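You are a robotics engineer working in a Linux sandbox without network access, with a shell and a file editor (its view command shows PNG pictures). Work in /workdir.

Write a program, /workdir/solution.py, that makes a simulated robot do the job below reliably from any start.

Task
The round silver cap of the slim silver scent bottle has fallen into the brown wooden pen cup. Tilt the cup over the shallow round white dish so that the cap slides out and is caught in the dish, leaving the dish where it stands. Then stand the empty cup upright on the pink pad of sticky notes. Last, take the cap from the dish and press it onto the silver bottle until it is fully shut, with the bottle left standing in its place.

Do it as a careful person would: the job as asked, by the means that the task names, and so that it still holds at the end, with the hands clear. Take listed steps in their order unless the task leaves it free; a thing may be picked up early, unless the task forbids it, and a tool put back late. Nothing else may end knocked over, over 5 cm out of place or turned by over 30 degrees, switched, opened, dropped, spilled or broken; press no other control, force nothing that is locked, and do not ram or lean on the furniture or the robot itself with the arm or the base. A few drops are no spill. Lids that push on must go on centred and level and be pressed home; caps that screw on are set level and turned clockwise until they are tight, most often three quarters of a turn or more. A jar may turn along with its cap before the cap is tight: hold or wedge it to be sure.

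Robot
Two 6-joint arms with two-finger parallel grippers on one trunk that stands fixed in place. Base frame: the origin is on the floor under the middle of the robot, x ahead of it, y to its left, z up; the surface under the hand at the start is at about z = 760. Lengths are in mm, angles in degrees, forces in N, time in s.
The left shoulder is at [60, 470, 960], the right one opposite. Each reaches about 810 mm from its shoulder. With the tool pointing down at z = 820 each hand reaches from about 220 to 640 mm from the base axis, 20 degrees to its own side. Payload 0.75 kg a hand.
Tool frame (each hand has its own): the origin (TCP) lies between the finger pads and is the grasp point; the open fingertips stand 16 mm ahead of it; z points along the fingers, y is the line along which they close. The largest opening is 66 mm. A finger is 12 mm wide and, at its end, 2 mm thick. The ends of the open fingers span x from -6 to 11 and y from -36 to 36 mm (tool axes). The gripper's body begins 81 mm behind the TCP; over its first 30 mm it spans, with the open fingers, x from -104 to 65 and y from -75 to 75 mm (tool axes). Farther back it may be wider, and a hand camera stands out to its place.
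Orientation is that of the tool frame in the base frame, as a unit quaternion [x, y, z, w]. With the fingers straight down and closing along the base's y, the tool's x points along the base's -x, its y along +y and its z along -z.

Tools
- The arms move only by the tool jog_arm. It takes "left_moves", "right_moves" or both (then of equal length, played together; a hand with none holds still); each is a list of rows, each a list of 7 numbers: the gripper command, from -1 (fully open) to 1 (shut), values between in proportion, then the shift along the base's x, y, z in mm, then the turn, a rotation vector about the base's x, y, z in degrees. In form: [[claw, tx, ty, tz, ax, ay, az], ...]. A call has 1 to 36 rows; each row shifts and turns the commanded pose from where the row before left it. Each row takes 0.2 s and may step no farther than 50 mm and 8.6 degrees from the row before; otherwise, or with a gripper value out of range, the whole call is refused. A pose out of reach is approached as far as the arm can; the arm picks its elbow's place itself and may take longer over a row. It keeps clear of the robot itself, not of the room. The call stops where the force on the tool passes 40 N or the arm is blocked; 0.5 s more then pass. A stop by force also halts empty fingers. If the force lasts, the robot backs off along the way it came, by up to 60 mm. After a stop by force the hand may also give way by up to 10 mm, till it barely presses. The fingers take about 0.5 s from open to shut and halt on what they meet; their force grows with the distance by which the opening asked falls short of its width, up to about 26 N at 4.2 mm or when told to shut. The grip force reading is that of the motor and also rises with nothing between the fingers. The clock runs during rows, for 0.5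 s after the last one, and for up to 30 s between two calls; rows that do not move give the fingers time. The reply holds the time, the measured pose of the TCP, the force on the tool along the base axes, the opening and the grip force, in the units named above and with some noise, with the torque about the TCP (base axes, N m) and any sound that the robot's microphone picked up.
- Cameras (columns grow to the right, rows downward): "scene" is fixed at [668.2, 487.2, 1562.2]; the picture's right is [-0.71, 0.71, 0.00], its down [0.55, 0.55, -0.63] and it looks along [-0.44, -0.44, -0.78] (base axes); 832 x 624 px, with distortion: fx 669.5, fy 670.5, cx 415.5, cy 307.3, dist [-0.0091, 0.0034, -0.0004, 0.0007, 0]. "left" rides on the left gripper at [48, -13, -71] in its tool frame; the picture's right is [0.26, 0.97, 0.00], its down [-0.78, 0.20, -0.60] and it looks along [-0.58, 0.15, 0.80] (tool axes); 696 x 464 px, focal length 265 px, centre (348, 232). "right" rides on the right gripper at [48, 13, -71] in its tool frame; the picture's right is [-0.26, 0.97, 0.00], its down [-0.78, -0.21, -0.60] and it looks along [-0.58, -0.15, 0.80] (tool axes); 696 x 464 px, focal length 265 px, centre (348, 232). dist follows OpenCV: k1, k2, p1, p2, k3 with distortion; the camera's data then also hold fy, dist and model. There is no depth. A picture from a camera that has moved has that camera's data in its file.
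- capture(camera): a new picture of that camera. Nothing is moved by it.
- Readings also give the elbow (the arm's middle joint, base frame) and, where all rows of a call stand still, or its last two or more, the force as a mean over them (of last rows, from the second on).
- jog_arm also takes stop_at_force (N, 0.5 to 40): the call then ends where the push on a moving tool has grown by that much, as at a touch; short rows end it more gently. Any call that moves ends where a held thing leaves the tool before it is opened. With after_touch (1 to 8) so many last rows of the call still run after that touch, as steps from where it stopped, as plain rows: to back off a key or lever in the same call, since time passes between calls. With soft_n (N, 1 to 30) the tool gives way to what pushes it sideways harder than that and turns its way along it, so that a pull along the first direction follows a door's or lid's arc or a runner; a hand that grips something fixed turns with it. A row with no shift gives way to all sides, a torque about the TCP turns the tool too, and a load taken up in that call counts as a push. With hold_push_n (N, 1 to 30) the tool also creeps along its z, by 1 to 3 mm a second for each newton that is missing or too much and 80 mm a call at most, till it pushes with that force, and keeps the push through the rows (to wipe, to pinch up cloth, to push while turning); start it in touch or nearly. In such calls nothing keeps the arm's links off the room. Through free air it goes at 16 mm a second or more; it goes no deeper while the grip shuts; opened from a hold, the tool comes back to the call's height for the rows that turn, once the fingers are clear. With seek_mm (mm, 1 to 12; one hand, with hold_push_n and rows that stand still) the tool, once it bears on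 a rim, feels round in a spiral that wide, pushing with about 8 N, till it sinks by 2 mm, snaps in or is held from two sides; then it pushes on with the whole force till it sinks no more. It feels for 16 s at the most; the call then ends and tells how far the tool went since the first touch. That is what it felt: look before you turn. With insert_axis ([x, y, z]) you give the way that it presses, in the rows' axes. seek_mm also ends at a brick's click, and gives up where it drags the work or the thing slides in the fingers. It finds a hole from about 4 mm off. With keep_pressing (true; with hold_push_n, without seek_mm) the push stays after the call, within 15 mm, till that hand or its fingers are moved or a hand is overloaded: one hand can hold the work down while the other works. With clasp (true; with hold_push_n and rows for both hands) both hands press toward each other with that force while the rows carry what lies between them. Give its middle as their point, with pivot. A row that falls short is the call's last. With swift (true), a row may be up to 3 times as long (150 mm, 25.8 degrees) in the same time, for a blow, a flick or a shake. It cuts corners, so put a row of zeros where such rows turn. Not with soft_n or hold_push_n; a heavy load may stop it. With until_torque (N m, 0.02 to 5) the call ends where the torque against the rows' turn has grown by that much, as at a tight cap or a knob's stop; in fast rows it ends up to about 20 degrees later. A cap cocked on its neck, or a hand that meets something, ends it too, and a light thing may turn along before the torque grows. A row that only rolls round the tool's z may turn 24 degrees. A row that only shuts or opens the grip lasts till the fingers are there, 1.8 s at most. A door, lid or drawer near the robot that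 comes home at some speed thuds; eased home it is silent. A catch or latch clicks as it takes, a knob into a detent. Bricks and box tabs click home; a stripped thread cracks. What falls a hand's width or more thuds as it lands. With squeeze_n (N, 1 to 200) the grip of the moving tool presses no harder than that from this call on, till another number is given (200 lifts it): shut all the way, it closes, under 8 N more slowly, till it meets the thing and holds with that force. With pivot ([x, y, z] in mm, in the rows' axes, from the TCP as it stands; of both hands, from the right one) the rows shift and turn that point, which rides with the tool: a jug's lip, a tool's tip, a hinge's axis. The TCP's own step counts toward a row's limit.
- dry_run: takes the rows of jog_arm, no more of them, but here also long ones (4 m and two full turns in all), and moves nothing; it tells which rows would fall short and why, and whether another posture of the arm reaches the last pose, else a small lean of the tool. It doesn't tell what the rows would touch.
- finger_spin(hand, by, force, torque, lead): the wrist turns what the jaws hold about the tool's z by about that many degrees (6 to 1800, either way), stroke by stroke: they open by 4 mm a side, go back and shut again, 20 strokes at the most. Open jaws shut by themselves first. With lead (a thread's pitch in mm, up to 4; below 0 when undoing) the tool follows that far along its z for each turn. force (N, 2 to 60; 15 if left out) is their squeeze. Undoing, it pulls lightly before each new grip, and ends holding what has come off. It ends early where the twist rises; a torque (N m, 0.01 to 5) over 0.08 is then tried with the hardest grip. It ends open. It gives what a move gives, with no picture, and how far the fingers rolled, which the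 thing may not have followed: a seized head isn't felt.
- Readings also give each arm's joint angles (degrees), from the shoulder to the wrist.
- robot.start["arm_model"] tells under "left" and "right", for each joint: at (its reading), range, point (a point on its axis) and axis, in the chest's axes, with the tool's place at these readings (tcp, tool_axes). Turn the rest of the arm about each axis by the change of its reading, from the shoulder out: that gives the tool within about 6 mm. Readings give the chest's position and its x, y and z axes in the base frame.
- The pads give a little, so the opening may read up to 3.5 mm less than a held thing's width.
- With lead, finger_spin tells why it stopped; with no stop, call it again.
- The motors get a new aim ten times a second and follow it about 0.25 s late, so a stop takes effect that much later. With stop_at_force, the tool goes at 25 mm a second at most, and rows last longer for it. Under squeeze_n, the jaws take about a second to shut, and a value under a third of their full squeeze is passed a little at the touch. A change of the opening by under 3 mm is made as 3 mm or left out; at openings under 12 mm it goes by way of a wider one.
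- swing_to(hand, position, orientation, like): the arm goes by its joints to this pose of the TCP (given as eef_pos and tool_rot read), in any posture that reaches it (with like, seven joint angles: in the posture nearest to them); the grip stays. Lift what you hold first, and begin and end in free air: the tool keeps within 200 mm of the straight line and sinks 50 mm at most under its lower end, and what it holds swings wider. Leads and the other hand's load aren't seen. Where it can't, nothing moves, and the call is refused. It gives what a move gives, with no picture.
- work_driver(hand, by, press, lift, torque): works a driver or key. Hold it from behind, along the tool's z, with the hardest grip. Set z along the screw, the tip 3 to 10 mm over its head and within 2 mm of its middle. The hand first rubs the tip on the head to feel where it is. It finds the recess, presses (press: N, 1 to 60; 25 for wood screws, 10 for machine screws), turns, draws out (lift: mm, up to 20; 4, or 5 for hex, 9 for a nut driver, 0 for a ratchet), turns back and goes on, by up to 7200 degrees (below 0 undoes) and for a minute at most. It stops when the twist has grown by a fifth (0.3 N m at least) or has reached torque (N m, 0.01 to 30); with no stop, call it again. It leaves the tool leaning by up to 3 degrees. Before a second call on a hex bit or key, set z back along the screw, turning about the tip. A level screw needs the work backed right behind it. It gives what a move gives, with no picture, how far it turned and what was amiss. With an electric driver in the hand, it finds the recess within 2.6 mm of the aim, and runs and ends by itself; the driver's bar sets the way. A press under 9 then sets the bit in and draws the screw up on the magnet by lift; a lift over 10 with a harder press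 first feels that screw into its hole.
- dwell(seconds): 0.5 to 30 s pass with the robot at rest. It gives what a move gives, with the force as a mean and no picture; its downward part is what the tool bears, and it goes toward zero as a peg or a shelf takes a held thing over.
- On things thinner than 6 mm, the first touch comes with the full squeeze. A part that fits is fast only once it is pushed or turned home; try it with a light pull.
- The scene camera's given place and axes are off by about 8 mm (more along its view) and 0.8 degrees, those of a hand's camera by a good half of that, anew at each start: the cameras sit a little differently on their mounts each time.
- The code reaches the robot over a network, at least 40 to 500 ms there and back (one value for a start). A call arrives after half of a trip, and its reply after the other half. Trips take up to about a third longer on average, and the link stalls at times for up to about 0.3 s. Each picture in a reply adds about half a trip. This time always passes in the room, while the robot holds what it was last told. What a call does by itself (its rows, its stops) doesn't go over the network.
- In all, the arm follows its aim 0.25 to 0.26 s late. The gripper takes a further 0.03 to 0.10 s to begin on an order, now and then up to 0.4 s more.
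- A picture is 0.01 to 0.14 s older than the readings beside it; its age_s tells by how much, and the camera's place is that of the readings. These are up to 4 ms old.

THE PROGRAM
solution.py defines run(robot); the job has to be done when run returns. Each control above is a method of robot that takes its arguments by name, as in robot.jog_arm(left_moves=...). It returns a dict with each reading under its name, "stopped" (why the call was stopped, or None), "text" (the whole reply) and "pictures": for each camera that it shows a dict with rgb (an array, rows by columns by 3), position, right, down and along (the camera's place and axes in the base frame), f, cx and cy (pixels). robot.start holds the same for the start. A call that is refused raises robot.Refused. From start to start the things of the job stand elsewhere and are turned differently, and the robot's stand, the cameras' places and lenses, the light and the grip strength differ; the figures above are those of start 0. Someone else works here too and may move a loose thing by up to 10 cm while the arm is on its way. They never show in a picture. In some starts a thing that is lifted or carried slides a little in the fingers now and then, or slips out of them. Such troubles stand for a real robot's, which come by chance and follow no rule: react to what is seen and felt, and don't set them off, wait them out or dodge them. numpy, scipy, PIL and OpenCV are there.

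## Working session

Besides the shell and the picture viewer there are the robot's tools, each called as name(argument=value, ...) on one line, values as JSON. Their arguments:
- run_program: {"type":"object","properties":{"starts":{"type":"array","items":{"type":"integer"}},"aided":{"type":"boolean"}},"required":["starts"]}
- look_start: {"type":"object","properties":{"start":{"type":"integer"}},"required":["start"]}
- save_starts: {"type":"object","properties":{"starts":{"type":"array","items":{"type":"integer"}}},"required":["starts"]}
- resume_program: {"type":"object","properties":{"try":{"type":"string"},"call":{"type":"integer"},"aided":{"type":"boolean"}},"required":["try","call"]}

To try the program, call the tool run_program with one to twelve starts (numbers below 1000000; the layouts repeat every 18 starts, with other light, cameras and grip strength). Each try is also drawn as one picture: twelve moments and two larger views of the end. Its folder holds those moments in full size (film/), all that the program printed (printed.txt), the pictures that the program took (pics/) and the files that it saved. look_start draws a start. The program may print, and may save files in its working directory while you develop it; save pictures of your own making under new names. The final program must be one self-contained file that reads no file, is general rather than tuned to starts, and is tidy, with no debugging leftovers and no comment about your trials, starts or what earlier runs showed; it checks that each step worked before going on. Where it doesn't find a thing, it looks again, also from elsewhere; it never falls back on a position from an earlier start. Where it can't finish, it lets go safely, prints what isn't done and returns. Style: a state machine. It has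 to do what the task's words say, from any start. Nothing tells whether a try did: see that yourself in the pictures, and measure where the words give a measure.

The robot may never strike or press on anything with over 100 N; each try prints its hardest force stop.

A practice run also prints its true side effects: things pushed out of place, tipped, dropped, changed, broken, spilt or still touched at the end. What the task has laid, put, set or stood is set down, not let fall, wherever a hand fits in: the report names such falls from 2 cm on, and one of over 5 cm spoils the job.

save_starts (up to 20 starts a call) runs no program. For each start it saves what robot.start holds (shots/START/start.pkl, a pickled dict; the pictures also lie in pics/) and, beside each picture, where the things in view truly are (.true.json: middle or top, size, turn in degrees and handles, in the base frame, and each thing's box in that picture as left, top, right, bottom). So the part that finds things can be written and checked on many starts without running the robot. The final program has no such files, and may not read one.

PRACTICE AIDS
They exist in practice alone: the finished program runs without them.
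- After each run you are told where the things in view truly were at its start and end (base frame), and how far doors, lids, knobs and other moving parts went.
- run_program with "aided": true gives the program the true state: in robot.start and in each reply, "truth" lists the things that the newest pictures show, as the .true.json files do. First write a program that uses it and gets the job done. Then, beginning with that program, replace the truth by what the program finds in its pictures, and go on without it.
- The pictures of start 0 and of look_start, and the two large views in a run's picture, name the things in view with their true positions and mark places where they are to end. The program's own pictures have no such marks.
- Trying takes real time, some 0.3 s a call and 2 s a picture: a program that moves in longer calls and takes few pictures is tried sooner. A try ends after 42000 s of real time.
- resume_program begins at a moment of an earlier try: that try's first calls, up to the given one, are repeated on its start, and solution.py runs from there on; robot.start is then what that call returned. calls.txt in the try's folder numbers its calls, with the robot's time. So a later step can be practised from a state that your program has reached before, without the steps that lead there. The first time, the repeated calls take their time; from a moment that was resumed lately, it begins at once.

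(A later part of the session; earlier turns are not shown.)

View /workdir/tmp/m.png

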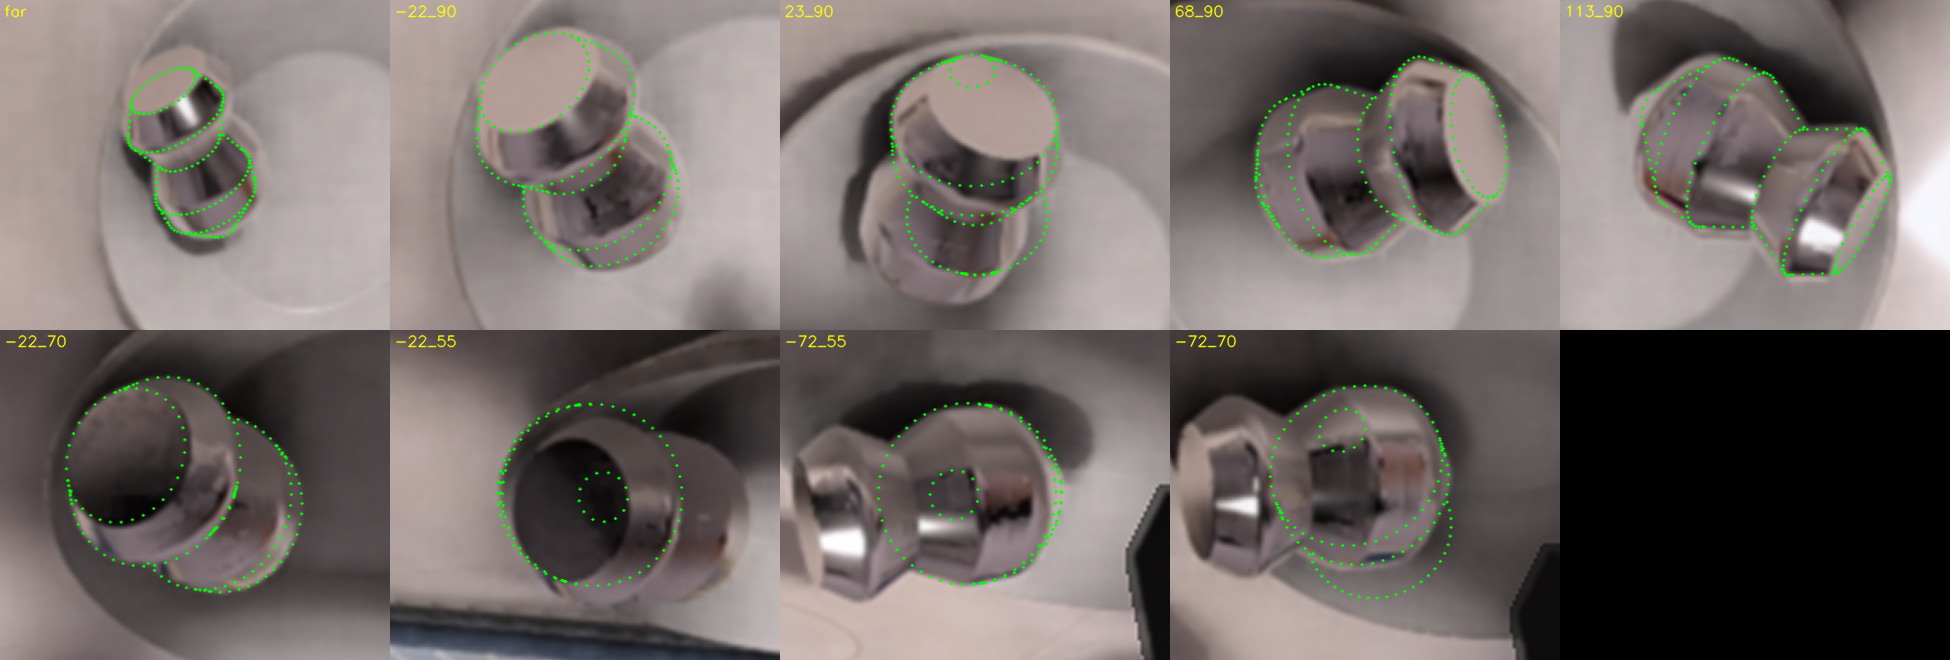

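```bash
cd /workdir && ls -la . src dev runs && cat src/a_base.py src/b_shapes.py
```

```text
.:
total 40
drwxr-xr-x  9 agent agent 4096 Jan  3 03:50 .
drwxr-xr-x 22 root  root  4096 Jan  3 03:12 ..
drwxr-xr-x  3 agent agent 4096 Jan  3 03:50 dev
drwxr-xr-x  2 agent agent 4096 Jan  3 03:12 pics
drwxr-xr-x  9 agent agent 4096 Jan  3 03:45 runs
drwxr-xr-x 22 agent agent 4096 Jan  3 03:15 shots
-rw-r--r--  1 agent agent 1276 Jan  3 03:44 solution.py
drwxr-xr-x  2 agent agent 4096 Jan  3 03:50 src
drwxr-xr-x  3 agent agent 4096 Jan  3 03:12 start0
drwxr-xr-x  2 agent agent 4096 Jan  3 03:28 tmp

dev:
total 96
drwxr-xr-x 3 agent agent 4096 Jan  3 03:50 .
drwxr-xr-x 9 agent agent 4096 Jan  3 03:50 ..
drwxr-xr-x 2 agent agent 4096 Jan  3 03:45 __pycache__
-rw-r--r-- 1 agent agent 2127 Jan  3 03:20 boxpnp.py
-rw-r--r-- 1 agent agent 1382 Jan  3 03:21 e1.py
-rw-r--r-- 1 agent agent 3371 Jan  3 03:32 e2.py
-rw-r--r-- 1 agent agent  428 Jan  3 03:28 e3.py
-rw-r--r-- 1 agent agent  772 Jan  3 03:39 e4.py
-rw-r--r-- 1 agent agent 1276 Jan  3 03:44 e5.py
-rw-r--r-- 1 agent agent  460 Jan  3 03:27 g1.py
-rw-r--r-- 1 agent agent 2355 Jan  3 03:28 g2.py
-rw-r--r-- 1 agent agent  793 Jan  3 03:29 g3.py
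-rw-r--r-- 1 agent agent 4020 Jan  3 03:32 g4.py
-rw-r--r-- 1 agent agent  710 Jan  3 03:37 g5.py
-rw-r--r-- 1 agent agent  514 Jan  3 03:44 g6.py
-rw-r--r-- 1 agent agent 2593 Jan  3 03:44 g7.py
-rw-r--r-- 1 agent agent 8309 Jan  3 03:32 geo.py
-rw-r--r-- 1 agent agent 2494 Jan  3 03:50 lib.py
-rw-r--r-- 1 agent agent  989 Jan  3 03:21 mont.py
-rw-r--r-- 1 agent agent  756 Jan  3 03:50 t1.py
-rw-r--r-- 1 agent agent 4658 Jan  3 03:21 xlib.py

runs:
total 36
drwxr-xr-x 9 agent agent 4096 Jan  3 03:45 .
drwxr-xr-x 9 agent agent 4096 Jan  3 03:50 ..
drwxr-xr-x 4 agent agent 4096 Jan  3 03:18 002_start0
drwxr-xr-x 4 agent agent 4096 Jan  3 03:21 003_start0
drwxr-xr-x 4 agent agent 4096 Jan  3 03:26 004_start0
drwxr-xr-x 4 agent agent 4096 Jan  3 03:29 005_start3
drwxr-xr-x 4 agent agent 4096 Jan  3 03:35 006_start0
drwxr-xr-x 4 agent agent 4096 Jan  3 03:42 007_start0
drwxr-xr-x 4 agent agent 4096 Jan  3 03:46 008_start0

src:
total 32
drwxr-xr-x 2 agent agent 4096 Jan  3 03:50 .
drwxr-xr-x 9 agent agent 4096 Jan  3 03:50 ..
-rw-r--r-- 1 agent agent 2627 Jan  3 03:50 a_base.py
-rw-r--r-- 1 agent agent 6402 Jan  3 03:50 b_shapes.py
-rw-r--r-- 1 agent agent 9467 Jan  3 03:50 c_vision.py
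"""Pour the scent bottle's cap from the pen cup into the dish, stand the cup on the
sticky notes, and press the cap onto the bottle.

Lengths are in mm and angles in degrees. A pose is a 4 x 4 matrix in the base frame.
A thing's own frame has its origin in the middle of its foot and z along its axis.
"""
import itertools
import math

import cv2
import numpy as np
from scipy.spatial.transform import Rotation

TABLE = 760.0
UP = np.array([0.0, 0.0, 1.0])


# ---------------------------------------------------------------- rigid motions

def turn(vector):
    return cv2.Rodrigues(np.radians(np.asarray(vector, float)))[0]


def turn_vector(rotation):
    return Rotation.from_matrix(rotation).as_rotvec(degrees=True)


def about_x(angle):
    c, s = math.cos(math.radians(angle)), math.sin(math.radians(angle))
    return np.array([[1, 0, 0], [0, c, -s], [0, s, c]])


def about_y(angle):
    c, s = math.cos(math.radians(angle)), math.sin(math.radians(angle))
    return np.array([[c, 0, s], [0, 1, 0], [-s, 0, c]])


def about_z(angle):
    c, s = math.cos(math.radians(angle)), math.sin(math.radians(angle))
    return np.array([[c, -s, 0], [s, c, 0], [0, 0, 1]])


def aim(heading, pitch, roll=0.0):
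    """Axes whose z has this heading and points down by pitch."""
    return about_z(heading) @ about_y(90 + pitch) @ about_z(roll)


def pose(place=(0, 0, 0), axes=None):
    result = np.eye(4)
    result[:3, 3] = place
    if axes is not None:
        result[:3, :3] = axes
    return result


def inverse(frame):
    return pose(-frame[:3, 3] @ frame[:3, :3], frame[:3, :3].T)


def carry(frame, points):
    return np.asarray(points, float) @ frame[:3, :3].T + frame[:3, 3]


def shifted(frame, shift):
    return pose(frame[:3, 3] + shift, frame[:3, :3])


def turned(frame, rotation, pivot):
    return pose(pivot + rotation @ (frame[:3, 3] - pivot), rotation @ frame[:3, :3])


def difference(start, end):
    """The shift and the rotation vector that lead from one pose to another."""
    return end[:3, 3] - start[:3, 3], turn_vector(end[:3, :3] @ start[:3, :3].T)


def size(vector):
    return float(np.linalg.norm(vector))


def unit(vector):
    return vector / max(size(vector), 1e-9)


def wrap(angle, period=360.0):
    return (angle + period / 2) % period - period / 2


def heading_of(vector):
    return math.degrees(math.atan2(vector[1], vector[0]))


def angle_between(a, b):
    return math.degrees(math.acos(np.clip(unit(a) @ unit(b), -1, 1)))


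def align(a, b):
    """The smallest rotation that takes direction a to direction b."""
    return turn(unit(np.cross(a, b)) * angle_between(a, b))


# ---------------------------------------------------------------- shapes
# outline(eye) gives the edges seen from eye, in the thing's frame: points and tangents.

def line_points(start, end, count):
    along = (np.arange(count) + 0.5) / count
    return start + (end - start) * along[:, None], np.tile(unit(end - start), (count, 1))


def ring_points(radius, height, count, phase=0.0):
    a = phase + (np.arange(count) + 0.5) * 2 * np.pi / count
    return (np.c_[radius * np.cos(a), radius * np.sin(a), np.full(count, height)],
            np.c_[-np.sin(a), np.cos(a), np.zeros(count)])


def joined(parts):
    return np.vstack([p for p, _ in parts]), np.vstack([t for _, t in parts])


class Shape:
    """profile lists (radius, height) from the foot up; spacing is that of outline points."""

    def __init__(self, profile, spacing):
        self.profile = np.array(profile, float)
        self.spacing = spacing
        self.height = self.profile[-1, 1]
        self.radius = self.profile[:, 0].max()
        self.middle = UP * self.height / 2
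        self.hull = np.vstack([ring_points(r, z, 12)[0] for r, z in self.profile])

    def count(self, length):
        return max(1, round(length / self.spacing))


class Prism(Shape):
    """A convex solid whose sides face along x and at equal steps from there."""

    def __init__(self, profile, spacing, sides, rim):
        super().__init__(profile, spacing)
        self.sides, self.rim = sides, rim
        self.corners = np.array([ring_points(r, z, sides)[0] for r, z in self.profile])
        self.hull = self.corners.reshape(-1, 3)

    def outline(self, eye):
        here, after = self.corners, np.roll(self.corners, -1, axis=1)
        normals = np.cross(after[:-1] - here[:-1], here[1:] - here[:-1])
        facing = np.vstack([[eye[2] < 0] * self.sides, ((eye - here[:-1]) * normals).sum(2) > 0,
                            [eye[2] > self.height] * self.sides])
        edges = [(here[k, j], after[k, j]) for k, j in np.argwhere(facing[:-1] != facing[1:])]
        upright = facing[1:-1] != np.roll(facing[1:-1], 1, axis=1)
        edges += [(here[k, j], here[k + 1, j]) for k, j in np.argwhere(upright)]
        if eye[2] - self.height > 0.15 * size(eye):
            rim = ring_points(self.rim, self.height, self.sides)[0]
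            edges += [(rim[j - 1], rim[j]) for j in range(self.sides) if facing[-2, j - 1]]
        return joined([line_points(a, b, self.count(size(b - a))) for a, b in edges])


class Lathe(Shape):
    """A round solid; creases are the places in the profile that show as rings."""

    def __init__(self, profile, spacing, creases, sparse_below=0.0):
        super().__init__(profile, spacing)
        self.creases, self.sparse_below = creases, sparse_below

    def outline(self, eye):
        reach, facing = max(math.hypot(eye[0], eye[1]), 1e-6), math.atan2(eye[1], eye[0])
        parts = []
        for (r0, z0), (r1, z1) in zip(self.profile[:-1], self.profile[1:]):
            cosine = (r0 + (r1 - r0) / (z1 - z0) * (eye[2] - z0)) / reach
            if abs(cosine) < 1:
                thinning = 3 if z1 <= self.sparse_below else 1
                count = self.count(math.hypot(r1 - r0, z1 - z0) / thinning)
                for a in (facing - math.acos(cosine), facing + math.acos(cosine)):
                    out = np.array([math.cos(a), math.sin(a), 0])
                    parts.append(line_points(out * r0 + UP * z0, out * r1 + UP * z1, count))
        for radius, height in self.profile[self.creases]:
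            thinning = 3 if height < self.sparse_below else 1
            parts.append(ring_points(radius, height, self.count(2 * np.pi * radius / thinning), facing))
        points, tangents = joined(parts)
        rays = eye - points
        rays /= np.linalg.norm(rays, axis=1)[:, None]
        steps = points[:, None] + rays[:, None] * np.geomspace(0.6, self.height, 20)[None, :, None]
        wall = np.interp(steps[..., 2], self.profile[:, 1], self.profile[:, 0], left=0, right=0)
        seen = ~(np.hypot(steps[..., 0], steps[..., 1]) < wall - 0.1).any(1)
        return points[seen], tangents[seen]


class Bowl(Shape):
    """An open dish: its rim and, where the rim does not hide it, the edge of its floor."""

    def __init__(self, profile, spacing, floor):
        super().__init__(profile, spacing)
        self.floor = floor

    def outline(self, eye):
        points, tangents = ring_points(*self.floor, self.count(np.pi * self.floor[0]))
        crossing = points + (eye - points) * (self.height - self.floor[1]) / (eye[2] - self.floor[1])
        seen = (np.hypot(crossing[:, 0], crossing[:, 1]) < self.radius - 4) & (eye[2] > self.height)
        return joined([ring_points(self.radius, self.height, self.count(2 * np.pi * self.radius)),
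                       (points[seen], tangents[seen])])


class Fingers:
    """The edges of both fingers near their tips, in the tool's frame."""
    middle = np.array([3.0, 0.0, 16.0])

    def __init__(self, opening):
        half = opening / 2 - 0.1
        tip_front, tip_back = np.array([7.7, half, 16]), np.array([-2.0, half, 16])
        back, outer_tip = np.array([-16.6, half + 4, -25]), np.array([7.7, half + 2.3, 16])
        outer = np.array([14.1, half + 15.3, -15])
        edges = [(tip_front, tip_back, 0.1, 0.9, 8), (tip_back, back, 0.03, 1, 20), (outer_tip, outer, 0.04, 1, 20)]
        points, tangents = joined([line_points(a + (b - a) * s, a + (b - a) * e, n) for a, b, s, e, n in edges])
        wedge = np.array([tip_front, tip_back, outer_tip, tip_back + (back - tip_back) * 2.2,
                          outer_tip + (outer - outer_tip) * 2.2, [20, half + 3, -52]])
        mirror = np.array([1, -1, 1])
        self.edges = joined([(points, tangents), (points * mirror, tangents * mirror)])
        self.wedges = (wedge, wedge * mirror)

    def outline(self, eye):
        return self.edges


CUP = Prism([(27.8, 0), (38.4, 92.6), (29.3, 105)], 3.5, sides=6, rim=28.2)
PAD = Prism([(53.7, 0), (53.7, 10)], 4.0, sides=4, rim=53.7)
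DISH = Bowl([(31, 0), (54, 23)], 4.0, floor=(30, 4))
BOTTLE = Lathe([(13.7, 0), (13.7, 8), (12.6, 35), (14.9, 58), (17.3, 74.2), (15.5, 91.2), (6.4, 101.7),
                (6.4, 113.4), (4.5, 113.5), (4.5, 119)], 1.5, creases=[0, 5, 6, 7, 9], sparse_below=75)
CAP = Lathe([(8, 0), (12, 6.5), (8, 14.5), (12.5, 23), (12, 29), (3, 38)], 1.5, creases=[0, 1, 2, 3, 4, 5])
```

```bash
cd /workdir && cat src/c_vision.py dev/lib.py dev/t1.py
```

```text
# ---------------------------------------------------------------- fitting shapes to pictures

class View:
    """A picture, the pose of its camera, and the pixels that nothing known hides."""

    def __init__(self, picture, camera=None):
        if camera is None:
            axes = np.c_[picture["right"], picture["down"], picture["along"]]
            camera = pose(picture["position"], Rotation.from_matrix(axes).as_matrix())
        self.camera = camera
        self.focal = np.array([picture["f"], picture.get("fy", picture["f"])])
        self.centre = np.array([picture["cx"], picture["cy"]]) - 0.5
        self.distortion = picture.get("dist")
        self.image = cv2.GaussianBlur(np.asarray(picture["rgb"], np.float32), (0, 0), 0.8)
        self.free = np.zeros(self.image.shape[:2], np.uint8)
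        self.free[3:-3, 3:-3] = 1
        dx, dy = (cv2.Sobel(self.image, cv2.CV_32F, *order) / 8 for order in ((1, 0), (0, 1)))
        self.tensor = np.dstack([(dx * dx - dy * dy).sum(2), 2 * (dx * dy).sum(2), (dx * dx + dy * dy).sum(2)])
        self.grain = 3 * float(np.percentile(self.tensor[..., 2], 35)) + 2.0
        self.fields = {}

    @property
    def eye(self):
        return self.camera[:3, 3]

    def depths(self, points):
        return (points - self.eye) @ self.camera[:3, 2]

    def pixels(self, points):
        local = (np.asarray(points, float) - self.eye) @ self.camera[:3, :3]
        flat = local[..., :2] / np.maximum(local[..., 2:], 2.0)
        if self.distortion is not None:
            k1, k2, p1, p2, k3 = self.distortion
            x, y = np.clip(flat[..., 0], -2, 2), np.clip(flat[..., 1], -2, 2)
            r2 = x * x + y * y
            gain = 1 + r2 * (k1 + r2 * (k2 + r2 * k3))
            flat = np.stack([x * gain + 2 * p1 * x * y + p2 * (r2 + 2 * x * x),
                             y * gain + p1 * (r2 + 2 * y * y) + 2 * p2 * x * y], -1)
        return self.centre + self.focal * flat

    def ray(self, pixel):
        return unit(self.camera[:3, :3] @ np.r_[(pixel - self.centre) / self.focal, 1])

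    def at_height(self, pixel, height):
        ray = self.ray(pixel)
        return self.eye + ray * (height - self.eye[2]) / min(ray[2], -1e-3)

    def region(self, points):
        """The pixels within the convex hull of the points."""
        mask = np.zeros_like(self.free)
        corners = np.clip(self.pixels(points), -8000, 8000).round().astype(np.int32)
        return cv2.fillConvexPoly(mask, cv2.convexHull(corners), 1)

    def hide(self, points, margin=3):
        self.free[cv2.dilate(self.region(points), np.ones((2 * margin + 1,) * 2, np.uint8)) > 0] = 0
        self.fields = {}

    def shows(self, pixels):
        rows, columns = self.free.shape
        column, row = pixels[:, 0].round().clip(0, columns - 1), pixels[:, 1].round().clip(0, rows - 1)
        return self.free[row.astype(int), column.astype(int)] > 0

    def field(self, blur):
        """Edge directions as doubled angles, near unit length on clear edges of any contrast."""
        if blur not in self.fields:
            energy = cv2.GaussianBlur(self.tensor[..., 2], (0, 0), 2.0)
            field = self.tensor[..., :2] / (0.5 * (self.tensor[..., 2] + energy) + self.grain)[..., None]
            field *= self.free[..., None]
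            self.fields[blur] = cv2.GaussianBlur(field, (0, 0), blur) if blur else field
        return self.fields[blur]

    def outline(self, shape, frame):
        """The shape's edge points, their pixels, and their normals in the picture."""
        points, tangents = shape.outline(carry(inverse(frame), self.eye))
        points, tangents = carry(frame, points), tangents @ frame[:3, :3].T
        ahead = self.depths(points) > 15
        points, tangents = points[ahead], tangents[ahead]
        pixels = self.pixels(points)
        along = self.pixels(points + 0.2 * tangents) - pixels
        along /= np.linalg.norm(along, axis=1)[:, None] + 1e-9
        return points, pixels, np.c_[along[:, 1], -along[:, 0]]

    def nearest_edges(self, pixels, normals, reach):
        """How far along each normal the most likely edge lies, and a weight for it."""
        offsets = np.arange(-reach - 1, reach + 1.01, 0.5)
        lines = pixels[:, None] + normals[:, None] * offsets[None, :, None]
        sideways = np.c_[-normals[:, 1], normals[:, 0]][:, None]
        profile = sum(cv2.remap(self.image, (lines + k * sideways).astype(np.float32), None, cv2.INTER_CUBIC,
                                borderMode=cv2.BORDER_REPLICATE) for k in (-1.3, 0, 1.3)) / 3
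        slope = np.linalg.norm(profile[:, 2:] - profile[:, :-2], axis=2)
        before, here, after = slope[:, :-2], slope[:, 1:-1], slope[:, 2:]
        offsets = offsets[2:-2]
        merit = np.sqrt(here) * ((here > before) & (here >= after)) * np.exp(-1.1 * (offsets / reach) ** 2)
        best = np.arange(len(pixels)), merit.argmax(1)
        a, b, c = before[best], here[best], after[best]
        found = merit[best] > 0
        distance = offsets[best[1]] + found * 0.25 * (a - c) / np.minimum(a - 2 * b + c, -1e-6)
        return distance, found * b * b / (b * b + 4 * self.grain)

    def agreement(self, shape, frame):
        """How well the picture's edges follow the outline (about 0 to 1), and the share in sight."""
        _, pixels, normals = self.outline(shape, frame)
        seen = self.shows(pixels)
        if seen.sum() < 12:
            return 0.0, 0.0
        sampled = cv2.remap(self.field(0), pixels[seen][None].astype(np.float32), None, cv2.INTER_LINEAR)[0]
        return float((sampled * doubled(normals[seen])).sum(1).mean()), float(seen.mean())


def doubled(normals):
    return np.c_[normals[:, 0] ** 2 - normals[:, 1] ** 2, 2 * normals[:, 0] * normals[:, 1]]


def sweep(view, shape, seeds, reach, keep, blur=1.5):
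    """Slides each seed's outline over the picture by up to reach pixels; gives the best poses."""
    field = np.pad(view.field(blur), ((2 * reach,) * 2, (2 * reach,) * 2, (0, 0)))
    width = 2 * reach + 1
    peaks = []
    for seed in seeds:
        _, pixels, normals = view.outline(shape, seed)
        corners = pixels.round().astype(int) + reach
        inside = ((corners >= 0) & (corners + width <= field.shape[1::-1])).all(1)
        if inside.sum() < 12:
            continue
        stride = 1 + inside.sum() // 130
        corners, weights = corners[inside][::stride], doubled(normals[inside][::stride]).astype(np.float32)
        total = np.zeros((width, width), np.float32)
        for (x, y), weight in zip(corners, weights):
            total += cv2.transform(field[y:y + width, x:x + width], weight[None])
        total *= stride / len(pixels)
        middle = carry(seed, shape.middle)
        for _ in range(2):
            _, score, _, spot = cv2.minMaxLoc(total)
            ray = view.ray(view.pixels(middle) + np.array(spot) - reach)
            peaks.append((score, shifted(seed, view.eye + ray * size(middle - view.eye) - middle)))
            cv2.circle(total, spot, 6, -1.0, -1)
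    return [frame for _, frame in sorted(peaks, key=lambda peak: -peak[0])[:keep]]


class Prior:
    """Where a shape's middle is expected and how it lies, with spreads along the given axes."""

    def __init__(self, frame, place, tilt, axes=None):
        self.frame = frame
        axes = np.eye(3) if axes is None else axes
        self.weights = np.zeros((6, 6))
        self.weights[:3, :3] = axes.T / np.broadcast_to(place, 3)[:, None]
        self.weights[3:, 3:] = axes.T / np.broadcast_to(tilt, 3)[:, None]

    def misfit(self, shape, frame):
        """The weighted departure of a pose; a turn about the shape's own axis does not count."""
        lean = turn_vector(align(self.frame[:3, 2], frame[:3, 2]))
        return self.weights @ np.r_[carry(frame, shape.middle) - carry(self.frame, shape.middle), lean]


def refine(views, shape, frame, prior, reaches=(5, 4, 3, 2, 2, 1.5)):
    """Moves a pose until the shape's outline lies on the edges of all views."""
    for reach in reaches:
        middle = carry(frame, shape.middle)
        rows, gaps, weights = [np.zeros((0, 6))], [[]], [[]]
        for view in views:
            points, pixels, normals = view.outline(shape, frame)
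            seen = view.shows(pixels)
            if seen.sum() < 8:
                continue
            points, pixels, normals = points[seen], pixels[seen], normals[seen]
            gap, weight = view.nearest_edges(pixels, normals, reach)
            slope = np.stack([((view.pixels(points + step) - pixels) * normals).sum(1) * 10
                              for step in np.eye(3) / 10], 1)
            rows.append(np.c_[slope, np.radians(np.cross(points - middle, slope))])
            gaps.append(gap)
            weights.append(weight)
        rows, gaps, weights = np.vstack(rows), np.concatenate(gaps), np.concatenate(weights)
        spin = np.r_[0, 0, 0, frame[:3, 2]] * (0.05 if isinstance(shape, Prism) else 10)
        pull = prior.weights.T @ prior.misfit(shape, frame)
        stiffness = prior.weights.T @ prior.weights + np.outer(spin, spin) + 1e-4 * np.eye(6)
        step = np.zeros(6)
        for scale in (1.0, 0.5, 0.3, 0.25):
            trust = weights / (1 + ((gaps - rows @ step) / (scale * reach)) ** 2) / (0.5 * reach) ** 2
            step = np.linalg.solve(rows.T @ (rows * trust[:, None]) + stiffness, rows.T @ (trust * gaps) - pull)
        frame = shifted(turned(frame, turn(step[3:]), middle), step[:3])
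    return frame


import sys,glob,pickle,json,types,time,os
import numpy as np, cv2
np.set_printoptions(suppress=True,linewidth=200,precision=2)
def source(): return ''.join(open(f).read() for f in sorted(glob.glob('/workdir/src/[a-z]_*.py')))
S=types.ModuleType('S'); exec(compile(source(),'src','exec'),S.__dict__)
globals().update({k:v for k,v in S.__dict__.items() if not k.startswith('__')})
def rundir(run): return glob.glob(f'/workdir/runs/{int(run):03d}_*')[0]
def load(run): return pickle.load(open(rundir(run)+'/log.pkl','rb'))
def shot(s):
    d=pickle.load(open(f'/workdir/shots/{s}/start.pkl','rb'))
    return d,{t['name']:t for c in('left','right','scene') for t in json.load(open(f'/workdir/shots/{s}/pics/000_{c}.true.json'))['things']}
NAMES=dict(cup='wooden pen cup',dish='trinket dish',pad='sticky notes',bottle='silver scent bottle',cap='silver bottle cap')
def tpose(t): return pose([*t['centre'][:2],t['foot_top_z'][0]],about_z(t['yaw']))
def draw(view,items,at=None,z=3,w=400,h=400,text='',gamma=1):
    im=np.clip(255*(view.image[:,:,::-1]/255)**gamma,0,255).astype(np.uint8); im[view.free==0]//=2
    c=view.pixels(np.array(at,float)) if at is not None else np.array(im.shape[1::-1])/2
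    o=np.array([w/2,h/2])-c*z; im=cv2.warpAffine(im,np.c_[np.eye(2)*z,o],(w,h),flags=cv2.INTER_CUBIC)
    for k,(sh,f) in enumerate(items):
        _,u,_=view.outline(sh,f)
        for a in u[view.shows(u)]: cv2.circle(im,tuple(((a*z+o)*16).astype(int)),14,[(0,255,0),(0,0,255),(255,128,0),(0,255,255)][k%4],-1,cv2.LINE_AA,4)
    cv2.putText(im,text,(4,16),0,.5,(0,255,255),1,cv2.LINE_AA); return im
def sheet(ims,cols,path='/workdir/tmp/m.png'):
    ims=list(ims)
    while len(ims)%cols: ims.append(np.zeros_like(ims[0]))
    cv2.imwrite(path,np.vstack([np.hstack(ims[i:i+cols]) for i in range(0,len(ims),cols)]))
def tool_of(read,h): return pose(read[h+'_eef_pos'],Rotation.from_quat(read[h+'_tool_rot']).as_matrix())
def mount_of(start,h):
    v=View(start['pictures'][h]); T=tool_of(start,h); F=Fingers(start[h+'_gripper_width'])
    pr=Prior(T,5,.5); best=None
    for c in sweep(v,F,[shifted(T,d*unit(T[:3,3]-v.eye)) for d in(-10,-6,-3,0,3,6,10)],35,3):
        c=refine([v],F,c,pr); a=v.agreement(F,c)[0]
        if best is None or a>best[0]: best=(a,c)
    return T,best[1],best[0]
def hand_view(l,corr):
    h=l['cam']; T=tool_of(l['read'],h); v=View(l['pic']); v.camera=T@corr@inverse(T)@v.camera
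    for w in Fingers(l['read'][h+'_gripper_width']).wedges: v.hide(carry(T,w))
    return v
from lib import *
st,tr=shot(0); T,T2,a=mount_of(st,'left'); corr=inverse(T2)@T; print(a,corr[:3,3])
L=load(7); ims=[]; c=np.array([388,53,787.]); out=[]
for l in L[1:10]:
    t=time.time(); v=hand_view(l,corr)
    seeds=[pose(c-19*aim(az,el)[:,2],aim(az,el)) for az in range(0,360,15) for el in(-25,0,25)]
    res=[]
    for f in sweep(v,CAP,seeds,30,8):
        f=refine([v],CAP,f,Prior(f,6,15)); res.append((v.agreement(CAP,f)[0],f))
    res.sort(key=lambda r:-r[0]); a,f=res[0]; out.append((v,f))
    print(l['tag'],round(v.grain,1),[round(r[0],2) for r in res],carry(f,CAP.middle),round(heading_of(f[:3,2])),round(angle_between(f[:3,2],UP)),round(time.time()-t,2))
    ims.append(draw(v,[(CAP,f)],carry(f,CAP.middle),3,390,330,l['tag']))
sheet(ims,5)
```

```bash
cd /workdir && cat dev/xlib.py dev/e2.py dev/e5.py dev/mont.py; cat dev/g7.py
```

```text
import math, json, pickle
import numpy as np
import cv2
from scipy.spatial.transform import Rotation as Rot

UP = np.array([0., 0., 1.])
def rz(a): return Rot.from_euler('z', a, degrees=True).as_matrix()
def ry(a): return Rot.from_euler('y', a, degrees=True).as_matrix()
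def rx(a): return Rot.from_euler('x', a, degrees=True).as_matrix()
def rv(v): return Rot.from_rotvec(v, degrees=True).as_matrix()
def vr(R): return Rot.from_matrix(R).as_rotvec(degrees=True)
def wrap(a): return (a + 180) % 360 - 180
def aim(az, pitch, roll=0): return rz(az) @ ry(90 + pitch) @ rz(roll)
L1, L2, L3, OFF = 305.94, 300., 200., 11.31
LO = np.array([-175, -104, 2, -175, -105, -175.]); HI = np.array([175, 70, 178, 175, 126, 175.])
def fk(q, s):
    sh = np.array([60, -470 * s, 960.])
    A = rz(s * q[0]); F = A @ ry(q[1] + q[2])
    e = sh + A @ ry(q[1] + OFF) @ UP * L1
    w = e + F[:, 2] * L2
    R = F @ rz(s * q[3]) @ ry(q[4]) @ rz(s * q[5])
    return w + R[:, 2] * L3, R
def ik(p, R, s):
    d = p - R[:, 2] * L3 - np.array([60, -470 * s, 960.])
    r = math.hypot(d[0], d[1]); D = np.linalg.norm(d)
    c = (D * D - L1 * L1 - L2 * L2) / (2 * L1 * L2)
    if abs(c) > 1: return []
    b = math.acos(c)
    a1 = math.degrees(math.atan2(r, d[2]) - math.atan2(L2 * math.sin(b), L1 + L2 * math.cos(b)))
    q0 = math.degrees(math.atan2(d[1], d[0])); q1 = a1 - OFF; q2 = math.degrees(b) + OFF
    W = (rz(q0) @ ry(q1 + q2)).T @ R
    q4 = math.degrees(math.acos(np.clip(W[2, 2], -1, 1)))
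    q3 = math.degrees(math.atan2(W[1, 2], W[0, 2])); q5 = math.degrees(math.atan2(W[2, 1], -W[2, 0]))
    return [np.array([s * q0, q1, q2, s * q3, q4, s * q5]), np.array([s * q0, q1, q2, s * wrap(q3 + 180), -q4, s * wrap(q5 + 180)])]

class X:
    def __init__(self, robot):
        self.robot = robot; self.r = dict(robot.start); self.n = 0; self.log = []
        self.cmd = {h: self.pose(h) for h in ('left', 'right')}
        self.claw = {'left': -1, 'right': -1}
        self.truth = {}
        self.note(robot.start)
    def note(self, r):
        for t in r.get('truth') or []: self.truth[t['name']] = t
        if 'left_eef_pos' in r: self.r = r
    def pose(self, h): return np.array(self.r[h + '_eef_pos'], float), Rot.from_quat(self.r[h + '_tool_rot']).as_matrix()
    def q(self, h): return np.delete(np.array(self.r[h + '_joint angles']), 2)
    def rows(self, h, p, R, claw, v=30, w=6):
        p0, R0 = self.cmd[h]; d = p - p0; a = vr(R @ R0.T)
        n = max(1, int(math.ceil(max(np.linalg.norm(d) / v, np.linalg.norm(a) / w))))
        self.cmd[h] = (np.array(p, float), R)
        return [[claw, *(d / n), *(a / n)] for _ in range(n)]
    def jog(self, h, rows, **kw):
        for i in range(0, len(rows), 36):
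            r = self.robot.jog_arm(**{h + '_moves': [[float(x) for x in row] for row in rows[i:i + 36]]}, **kw); self.note(r)
            if r['stopped']: print('STOP', r['stopped']); break
        return r
    def move(self, h, p=None, R=None, claw=None, v=30, w=6, wait=1, tag='', **kw):
        if claw is not None: self.claw[h] = claw
        p = self.cmd[h][0] if p is None else np.array(p, float); R = self.cmd[h][1] if R is None else R
        r = self.jog(h, self.rows(h, p, R, self.claw[h], v, w) + [[self.claw[h]] + [0] * 6] * wait, **kw)
        self.rep(h, tag); return r
    def swing(self, h, p, R, like=None, tag=''):
        kw = {} if like is None else {'like': [float(x) for x in np.insert(like, 2, 0)]}
        r = self.robot.swing_to(hand=h, position=[float(x) for x in p], orientation=[float(x) for x in Rot.from_matrix(R).as_quat()], **kw); self.note(r)
        self.cmd[h] = (np.array(p, float), R); self.rep(h, tag); return r
    def rep(self, h, tag):
        pm, Rm = self.pose(h); p, R = self.cmd[h]
        print(tag, h, 't', self.r['time'], 'p', pm.round(1), 'err', (pm - p).round(1), vr(Rm @ R.T).round(1), 'q', self.q(h), 'F', self.r[h + '_force'], 'w', self.r[h + '_gripper_width'], self.r[h + '_grip_force'], {k: v for k, v in self.r.items() if 'sound' in k or 'hear' in k})
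    def snap(self, *cams, tag=''):
        out = []
        for c in cams:
            r = self.robot.capture(camera=c); self.note(r)
            p = r['pictures'][c]
            self.log.append(dict(tag=tag, cam=c, pic=p, truth=r.get('truth'), read={k: v for k, v in self.r.items() if k not in ('pictures', 'truth', 'text')}))
            out.append(p)
        pickle.dump(self.log, open('log.pkl', 'wb'))
        return out
    def tell(self, *names):
        for n in names:
            for k, t in self.truth.items():
                if n in k: print('    ', k, t['centre'], t.get('yaw'), t.get('tilt'), t.get('foot_top_z'), t.get('size'))
import sys; sys.path.insert(0,'/workdir/dev')
from geo import *
import g4
def mount(x,h):
    s=g4.FS(x.robot.start['pictures'][h],x.robot.start,h,0); v=s.coarse()
    for r in [8,5,3,2,2]:
        s.match(v,r); v=least_squares(lambda v:np.r_[s.res(v,g4.F)/(r/6),v/[3,3,3,.4,.4,.4]],v,loss='soft_l1').x
    print('mount',h,v.round(1),np.median(abs(s.d)))
    return s.pose(v)
def true_tool(x,h,M,tag=''):
    pic=x.snap(h,tag=tag)[0]; s=Shot(pic,list(x.truth.values()),x.r,h); s.coarse(); s.fit(); eye,R=s.pose()
    Rt=R@M[1].T; p=eye-Rt@M[0]; pm,Rm=x.pose(h)
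    print('   true-read',(p-pm).round(1),vr(Rt@Rm.T).round(1),np.median(abs(s.d)).round(2)); return p,Rt
def run(robot):
    x = X(robot); h = 'left'; s = -1; M=mount(x,h)
    cup = x.truth['wooden pen cup']; c = np.array(cup['centre']); c[2] = 760
    dish = np.array(x.truth['trinket dish']['centre']); pad = np.array(x.truth['sticky notes']['centre'])
    az0 = math.degrees(math.atan2(c[1] - 470, c[0] - 60))
    az = az0 + (cup['yaw'] + 30 - az0 + 30) % 60 - 30
    x.move('right', x.cmd['right'][0] + [0, -200, 50])
    TH = 30; HG = 45
    R = aim(az, TH); p = c + [0, 0, HG]
    pre = p - 90 * R[:, 2] + [0, 0, 90]
    x.swing(h, pre, R, ik(pre, R, s)[1], 'swing')
    x.move(h, p - 80 * R[:, 2], tag='pre'); off=0
    for back in [80,50,25,0]:
        pt,Rt=true_tool(x,h,M,'appr'); off=pt-x.cmd[h][0]
        x.move(h, p - back * R[:, 2]-off, v=10, tag=f'near{back}')
    true_tool(x,h,M,'at'); x.tell('cup')
    x.move(h, claw=1, wait=2, tag='shut'); x.snap(h, 'scene', tag='shut'); x.tell('cup')
    x.move(h, x.cmd[h][0] + [0, 0, 90], v=15, tag='lift'); x.snap(h, 'scene', tag='lift'); x.tell('cup', 'cap')
    if x.r['left_gripper_width']<30: return
    azp = math.degrees(math.atan2(dish[1] - 470, dish[0] - 60))
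    side = 1
    def pose(tau):
        Rg = aim(azp, TH)
        ax = rz(azp) @ np.array([side, 0, 0.]); d = np.cross(ax, UP)
        twist = side * -min(tau, 120) / 120 * 25
        T = rv(ax * tau); u = T @ UP
        lipdir = T @ d
        lip = np.array([dish[0], dish[1], 0]) - 15 * d + UP * np.interp(tau, [0, 45, 75, 95, 120, 150], [935, 890, 840, 815, 802, 795])
        return lip - 26 * lipdir - u * (105 - HG), T @ rz(twist) @ Rg
    for tau in [0, 20, 40, 60, 80, 90, 95, 100, 105, 110, 115, 120, 125, 130, 135, 140, 145, 150]:
        p, R = pose(tau)
        x.move(h, p, R, v=15, w=4, tag=f'tau{tau}')
        if tau >= 90: 
            x.snap('scene', h, tag=f'tau{tau}'); x.tell('cup', 'cap')
            if x.truth['silver bottle cap']['centre'][2] < 785: break
    for t in [t for t in [120, 90, 60, 30, 0] if t<tau]:
        p, R = pose(t); x.move(h, p + [0, 0, 30], R, v=20, w=6, tag=f'back{t}')
    x.snap('scene', h, tag='back'); x.tell('cup', 'cap')
    R = aim(az, TH); p = pad + [0, 0, 5 + HG]
    x.move(h, p + [0, 0, 60], R, tag='overpad'); x.snap('scene', h, tag='overpad'); x.tell('cup')
    x.move(h, p + [0, 0, 10], R, v=10, tag='low'); x.snap('scene', h, tag='low'); x.tell('cup')
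    x.move(h, p + [0, 0, -10], R, v=3, tag='touch', stop_at_force=6); x.snap('scene', h, tag='touch'); x.tell('cup')
    x.move(h, claw=-1, wait=2, tag='open'); x.snap('scene', h, tag='open'); x.tell('cup')
    x.move(h, x.cmd[h][0] - 70 * R[:, 2], v=15, tag='out')
    x.move(h, x.cmd[h][0] + [0, 0, 130], tag='up'); x.snap('scene', tag='end'); x.tell('cup', 'cap')
import sys; sys.path.insert(0,'/workdir/dev')
from e2 import *
def run(robot):
    x = X(robot); h = 'left'; s = -1; M=mount(x,h)
    x.move('right', x.cmd['right'][0] + [0, -200, 50])
    first=True
    for rel,HG in [(30,25),(0,25),(15,25),(30,35),(0,35),(45,35)]:
        x.snap('scene'); cup = x.truth['wooden pen cup']; c = np.array(cup['centre']); c[2] = 760
        az0 = math.degrees(math.atan2(c[1] - 470, c[0] - 60))
        az = az0 + (cup['yaw'] + rel - az0 + 30) % 60 - 30
        R = aim(az, 38); p = c + [0, 0, HG]; fw=rz(az)[:,0]
        if first:
            pre = p - 70 * fw + [0, 0, 130]; x.swing(h, pre, R, ik(pre, R, s)[1], 'swing'); first=False
        x.move(h, p - 65 * fw+[0,0,8], R, tag='pre')
        for back in [50,30,0]:
            pt,Rt=true_tool(x,h,M,'appr'); off=pt-x.cmd[h][0]
            x.move(h, p - back * fw-off, v=10, tag=f'near{back}')
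        pt,Rt=true_tool(x,h,M,'at'); print('## rel',rel,'HG',HG,'az',az,'before',cup['centre'],cup['yaw'],'tcp',pt.round(1)); x.tell('cup')
        x.move(h, claw=1, wait=2, tag='shut'); x.snap(h, tag='shut'); x.tell('cup'); print('## width',x.r['left_gripper_width'],'rel',(az-x.truth['wooden pen cup']['yaw'])%60)
        x.move(h, claw=-1, wait=2); x.move(h, x.cmd[h][0]-65*fw+[0,0,15], v=15)
import sys,pickle,cv2,numpy as np,glob
def load(run):
    d=glob.glob(f'/workdir/runs/{int(run):03d}_*')[0]
    return pickle.load(open(d+'/log.pkl','rb'))
def grid(ims,cols,w=660):
    out=[]
    for im in ims:
        s=min(w/im.shape[1],w*2/3/im.shape[0]); t=cv2.resize(im,None,fx=s,fy=s,interpolation=cv2.INTER_AREA if s<1 else cv2.INTER_CUBIC)
        c=np.zeros((int(w*2/3)+1,w+1,3),np.uint8); c[:t.shape[0],:t.shape[1]]=t; out.append(c)
    while len(out)%cols: out.append(np.zeros_like(out[0]))
    return np.vstack([np.hstack(out[i:i+cols]) for i in range(0,len(out),cols)])
if __name__=='__main__':
    L=load(sys.argv[1]); idx=eval(sys.argv[2]) if len(sys.argv)>2 else range(len(L))
    ims=[]
    for i in idx:
        im=np.ascontiguousarray(L[i]['pic']['rgb'][:,:,::-1]); cv2.putText(im,f"{i} {L[i]['tag']}",(5,20),0,0.7,(0,255,0),2); ims.append(im)
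    cols=int(sys.argv[3]) if len(sys.argv)>3 else 3
    cv2.imwrite('/workdir/tmp/m.png',grid(ims,cols,min(696,1980//cols)))
import geo
from geo import *
np.set_printoptions(suppress=True,linewidth=200)
L=load(7); tr={}
for l in L:
    for t in l['truth']: tr[t['name']]=t
CP=dict(r0=8.,r1=12.,z1=6.,r2=12.,z2=7.5,r3=8.,z3=14.5,r4=12.5,z4=23.,r5=12.,z5=29.,r6=3.,z6=38.,x=388.,y=53.,z=787.,az=59.,el=-24.)
G.update(CP); old=geo.shapes
def capR(g): return aim(g['az'],-g['el'])
def shapes2(g):
    d=old(g); R=capR(g); o=np.array([g['x'],g['y'],g['z']])-19*R[:,2]
    def f(e):
        P,T,S=revolved([(g['r0'],0),(g['r1'],g['z1']),(g['r2'],g['z2']),(g['r3'],g['z3']),(g['r4'],g['z4']),(g['r5'],g['z5']),(g['r6'],g['z6'])],(e-o)@R,[0,1,2,3,4,5,6],[5,0,5,6,5,6],40)
        return P@R.T+o,T@R.T,S
    d['silver bottle cap']=f; return d
S=[Shot(l['pic'],tr.values(),l['read'],l['cam'],l['tag']) for l in L[2:10]]
geo.shapes=shapes2
for s in S:
    s.obj={k:v for k,v in s.obj.items() if 'dish' in k or 'scent' in k}; s.obj['silver bottle cap']=(np.zeros(3),np.eye(3)); s.mask[:]=finger_mask(s.pic); s.mask[:215,255:400]=False
    s.coarse(); s.fit()
keys=list(CP)+['dr','dz']; g0=dict(G)
for it,r in enumerate([6,6,5,5,4,3,3,2,2,2]):
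    for s in S: s.fit((r,r),G); s.match(r,G); s.eye=s.pose()[0]
    def res(v):
        g=dict(G); g.update(zip(keys,v[:len(keys)])); out=[(v[:len(keys)]-[g0[k] for k in keys])/[.3 if k in('x','y','z','z6') else 3 for k in keys]]
        for i,s in enumerate(S):
            x=v[len(keys)+6*i:][:6]; P=s.pts(g,s.eye)[0][s.S]
            out+=[((project(s.pic,*s.pose(x),P)-s.tg)*s.n).sum(1)*s.w/(r/4),x[:3]/10,x[3:]/3]
        return np.concatenate(out)
    v=np.r_[[G[k] for k in keys],np.concatenate([s.x for s in S])]
    r0=res(v); w=1/np.sqrt(1+r0**2); J=np.zeros((len(r0),len(v))); nk=len(keys)
    for j in range(nk): d=np.zeros(len(v)); d[j]=1e-3; J[:,j]=(res(v+d)-r0)/1e-3
    ends=np.cumsum([nk]+[len(s.tg)+6 for s in S])
    for j in range(6):
        d=np.zeros(len(v)); d[nk+j::6]=1e-3; c=(res(v+d)-r0)/1e-3
        for i in range(len(S)): J[ends[i]:ends[i+1],nk+6*i+j]=c[ends[i]:ends[i+1]]
    v=v-np.linalg.lstsq(J*w[:,None],r0*w,rcond=None)[0]
    G.update(zip(keys,v[:nk]))
    for i,s in enumerate(S): s.x=v[nk+6*i:][:6]
print({k:round(float(G[k]),2) for k in keys})
for s in S: print(s.tag,s.x.round(1),s.tcp_err().round(1) if s.read else '',np.median(abs(s.d)).round(2))
def crop(s,z,sz=400):
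    im=s.draw(G,z); u=(project(s.pic,*s.pose(),np.array([[388,53,787.]]))[0]*z).astype(int)
    im=np.pad(im,((sz,sz),(sz,sz),(0,0))); return im[u[1]+sz//2:u[1]+sz//2+sz,u[0]+sz//2:u[0]+sz//2+sz]
cv2.imwrite('/workdir/tmp/m.png',np.hstack([crop(S[i],3) for i in(0,2,3,6)]))
```

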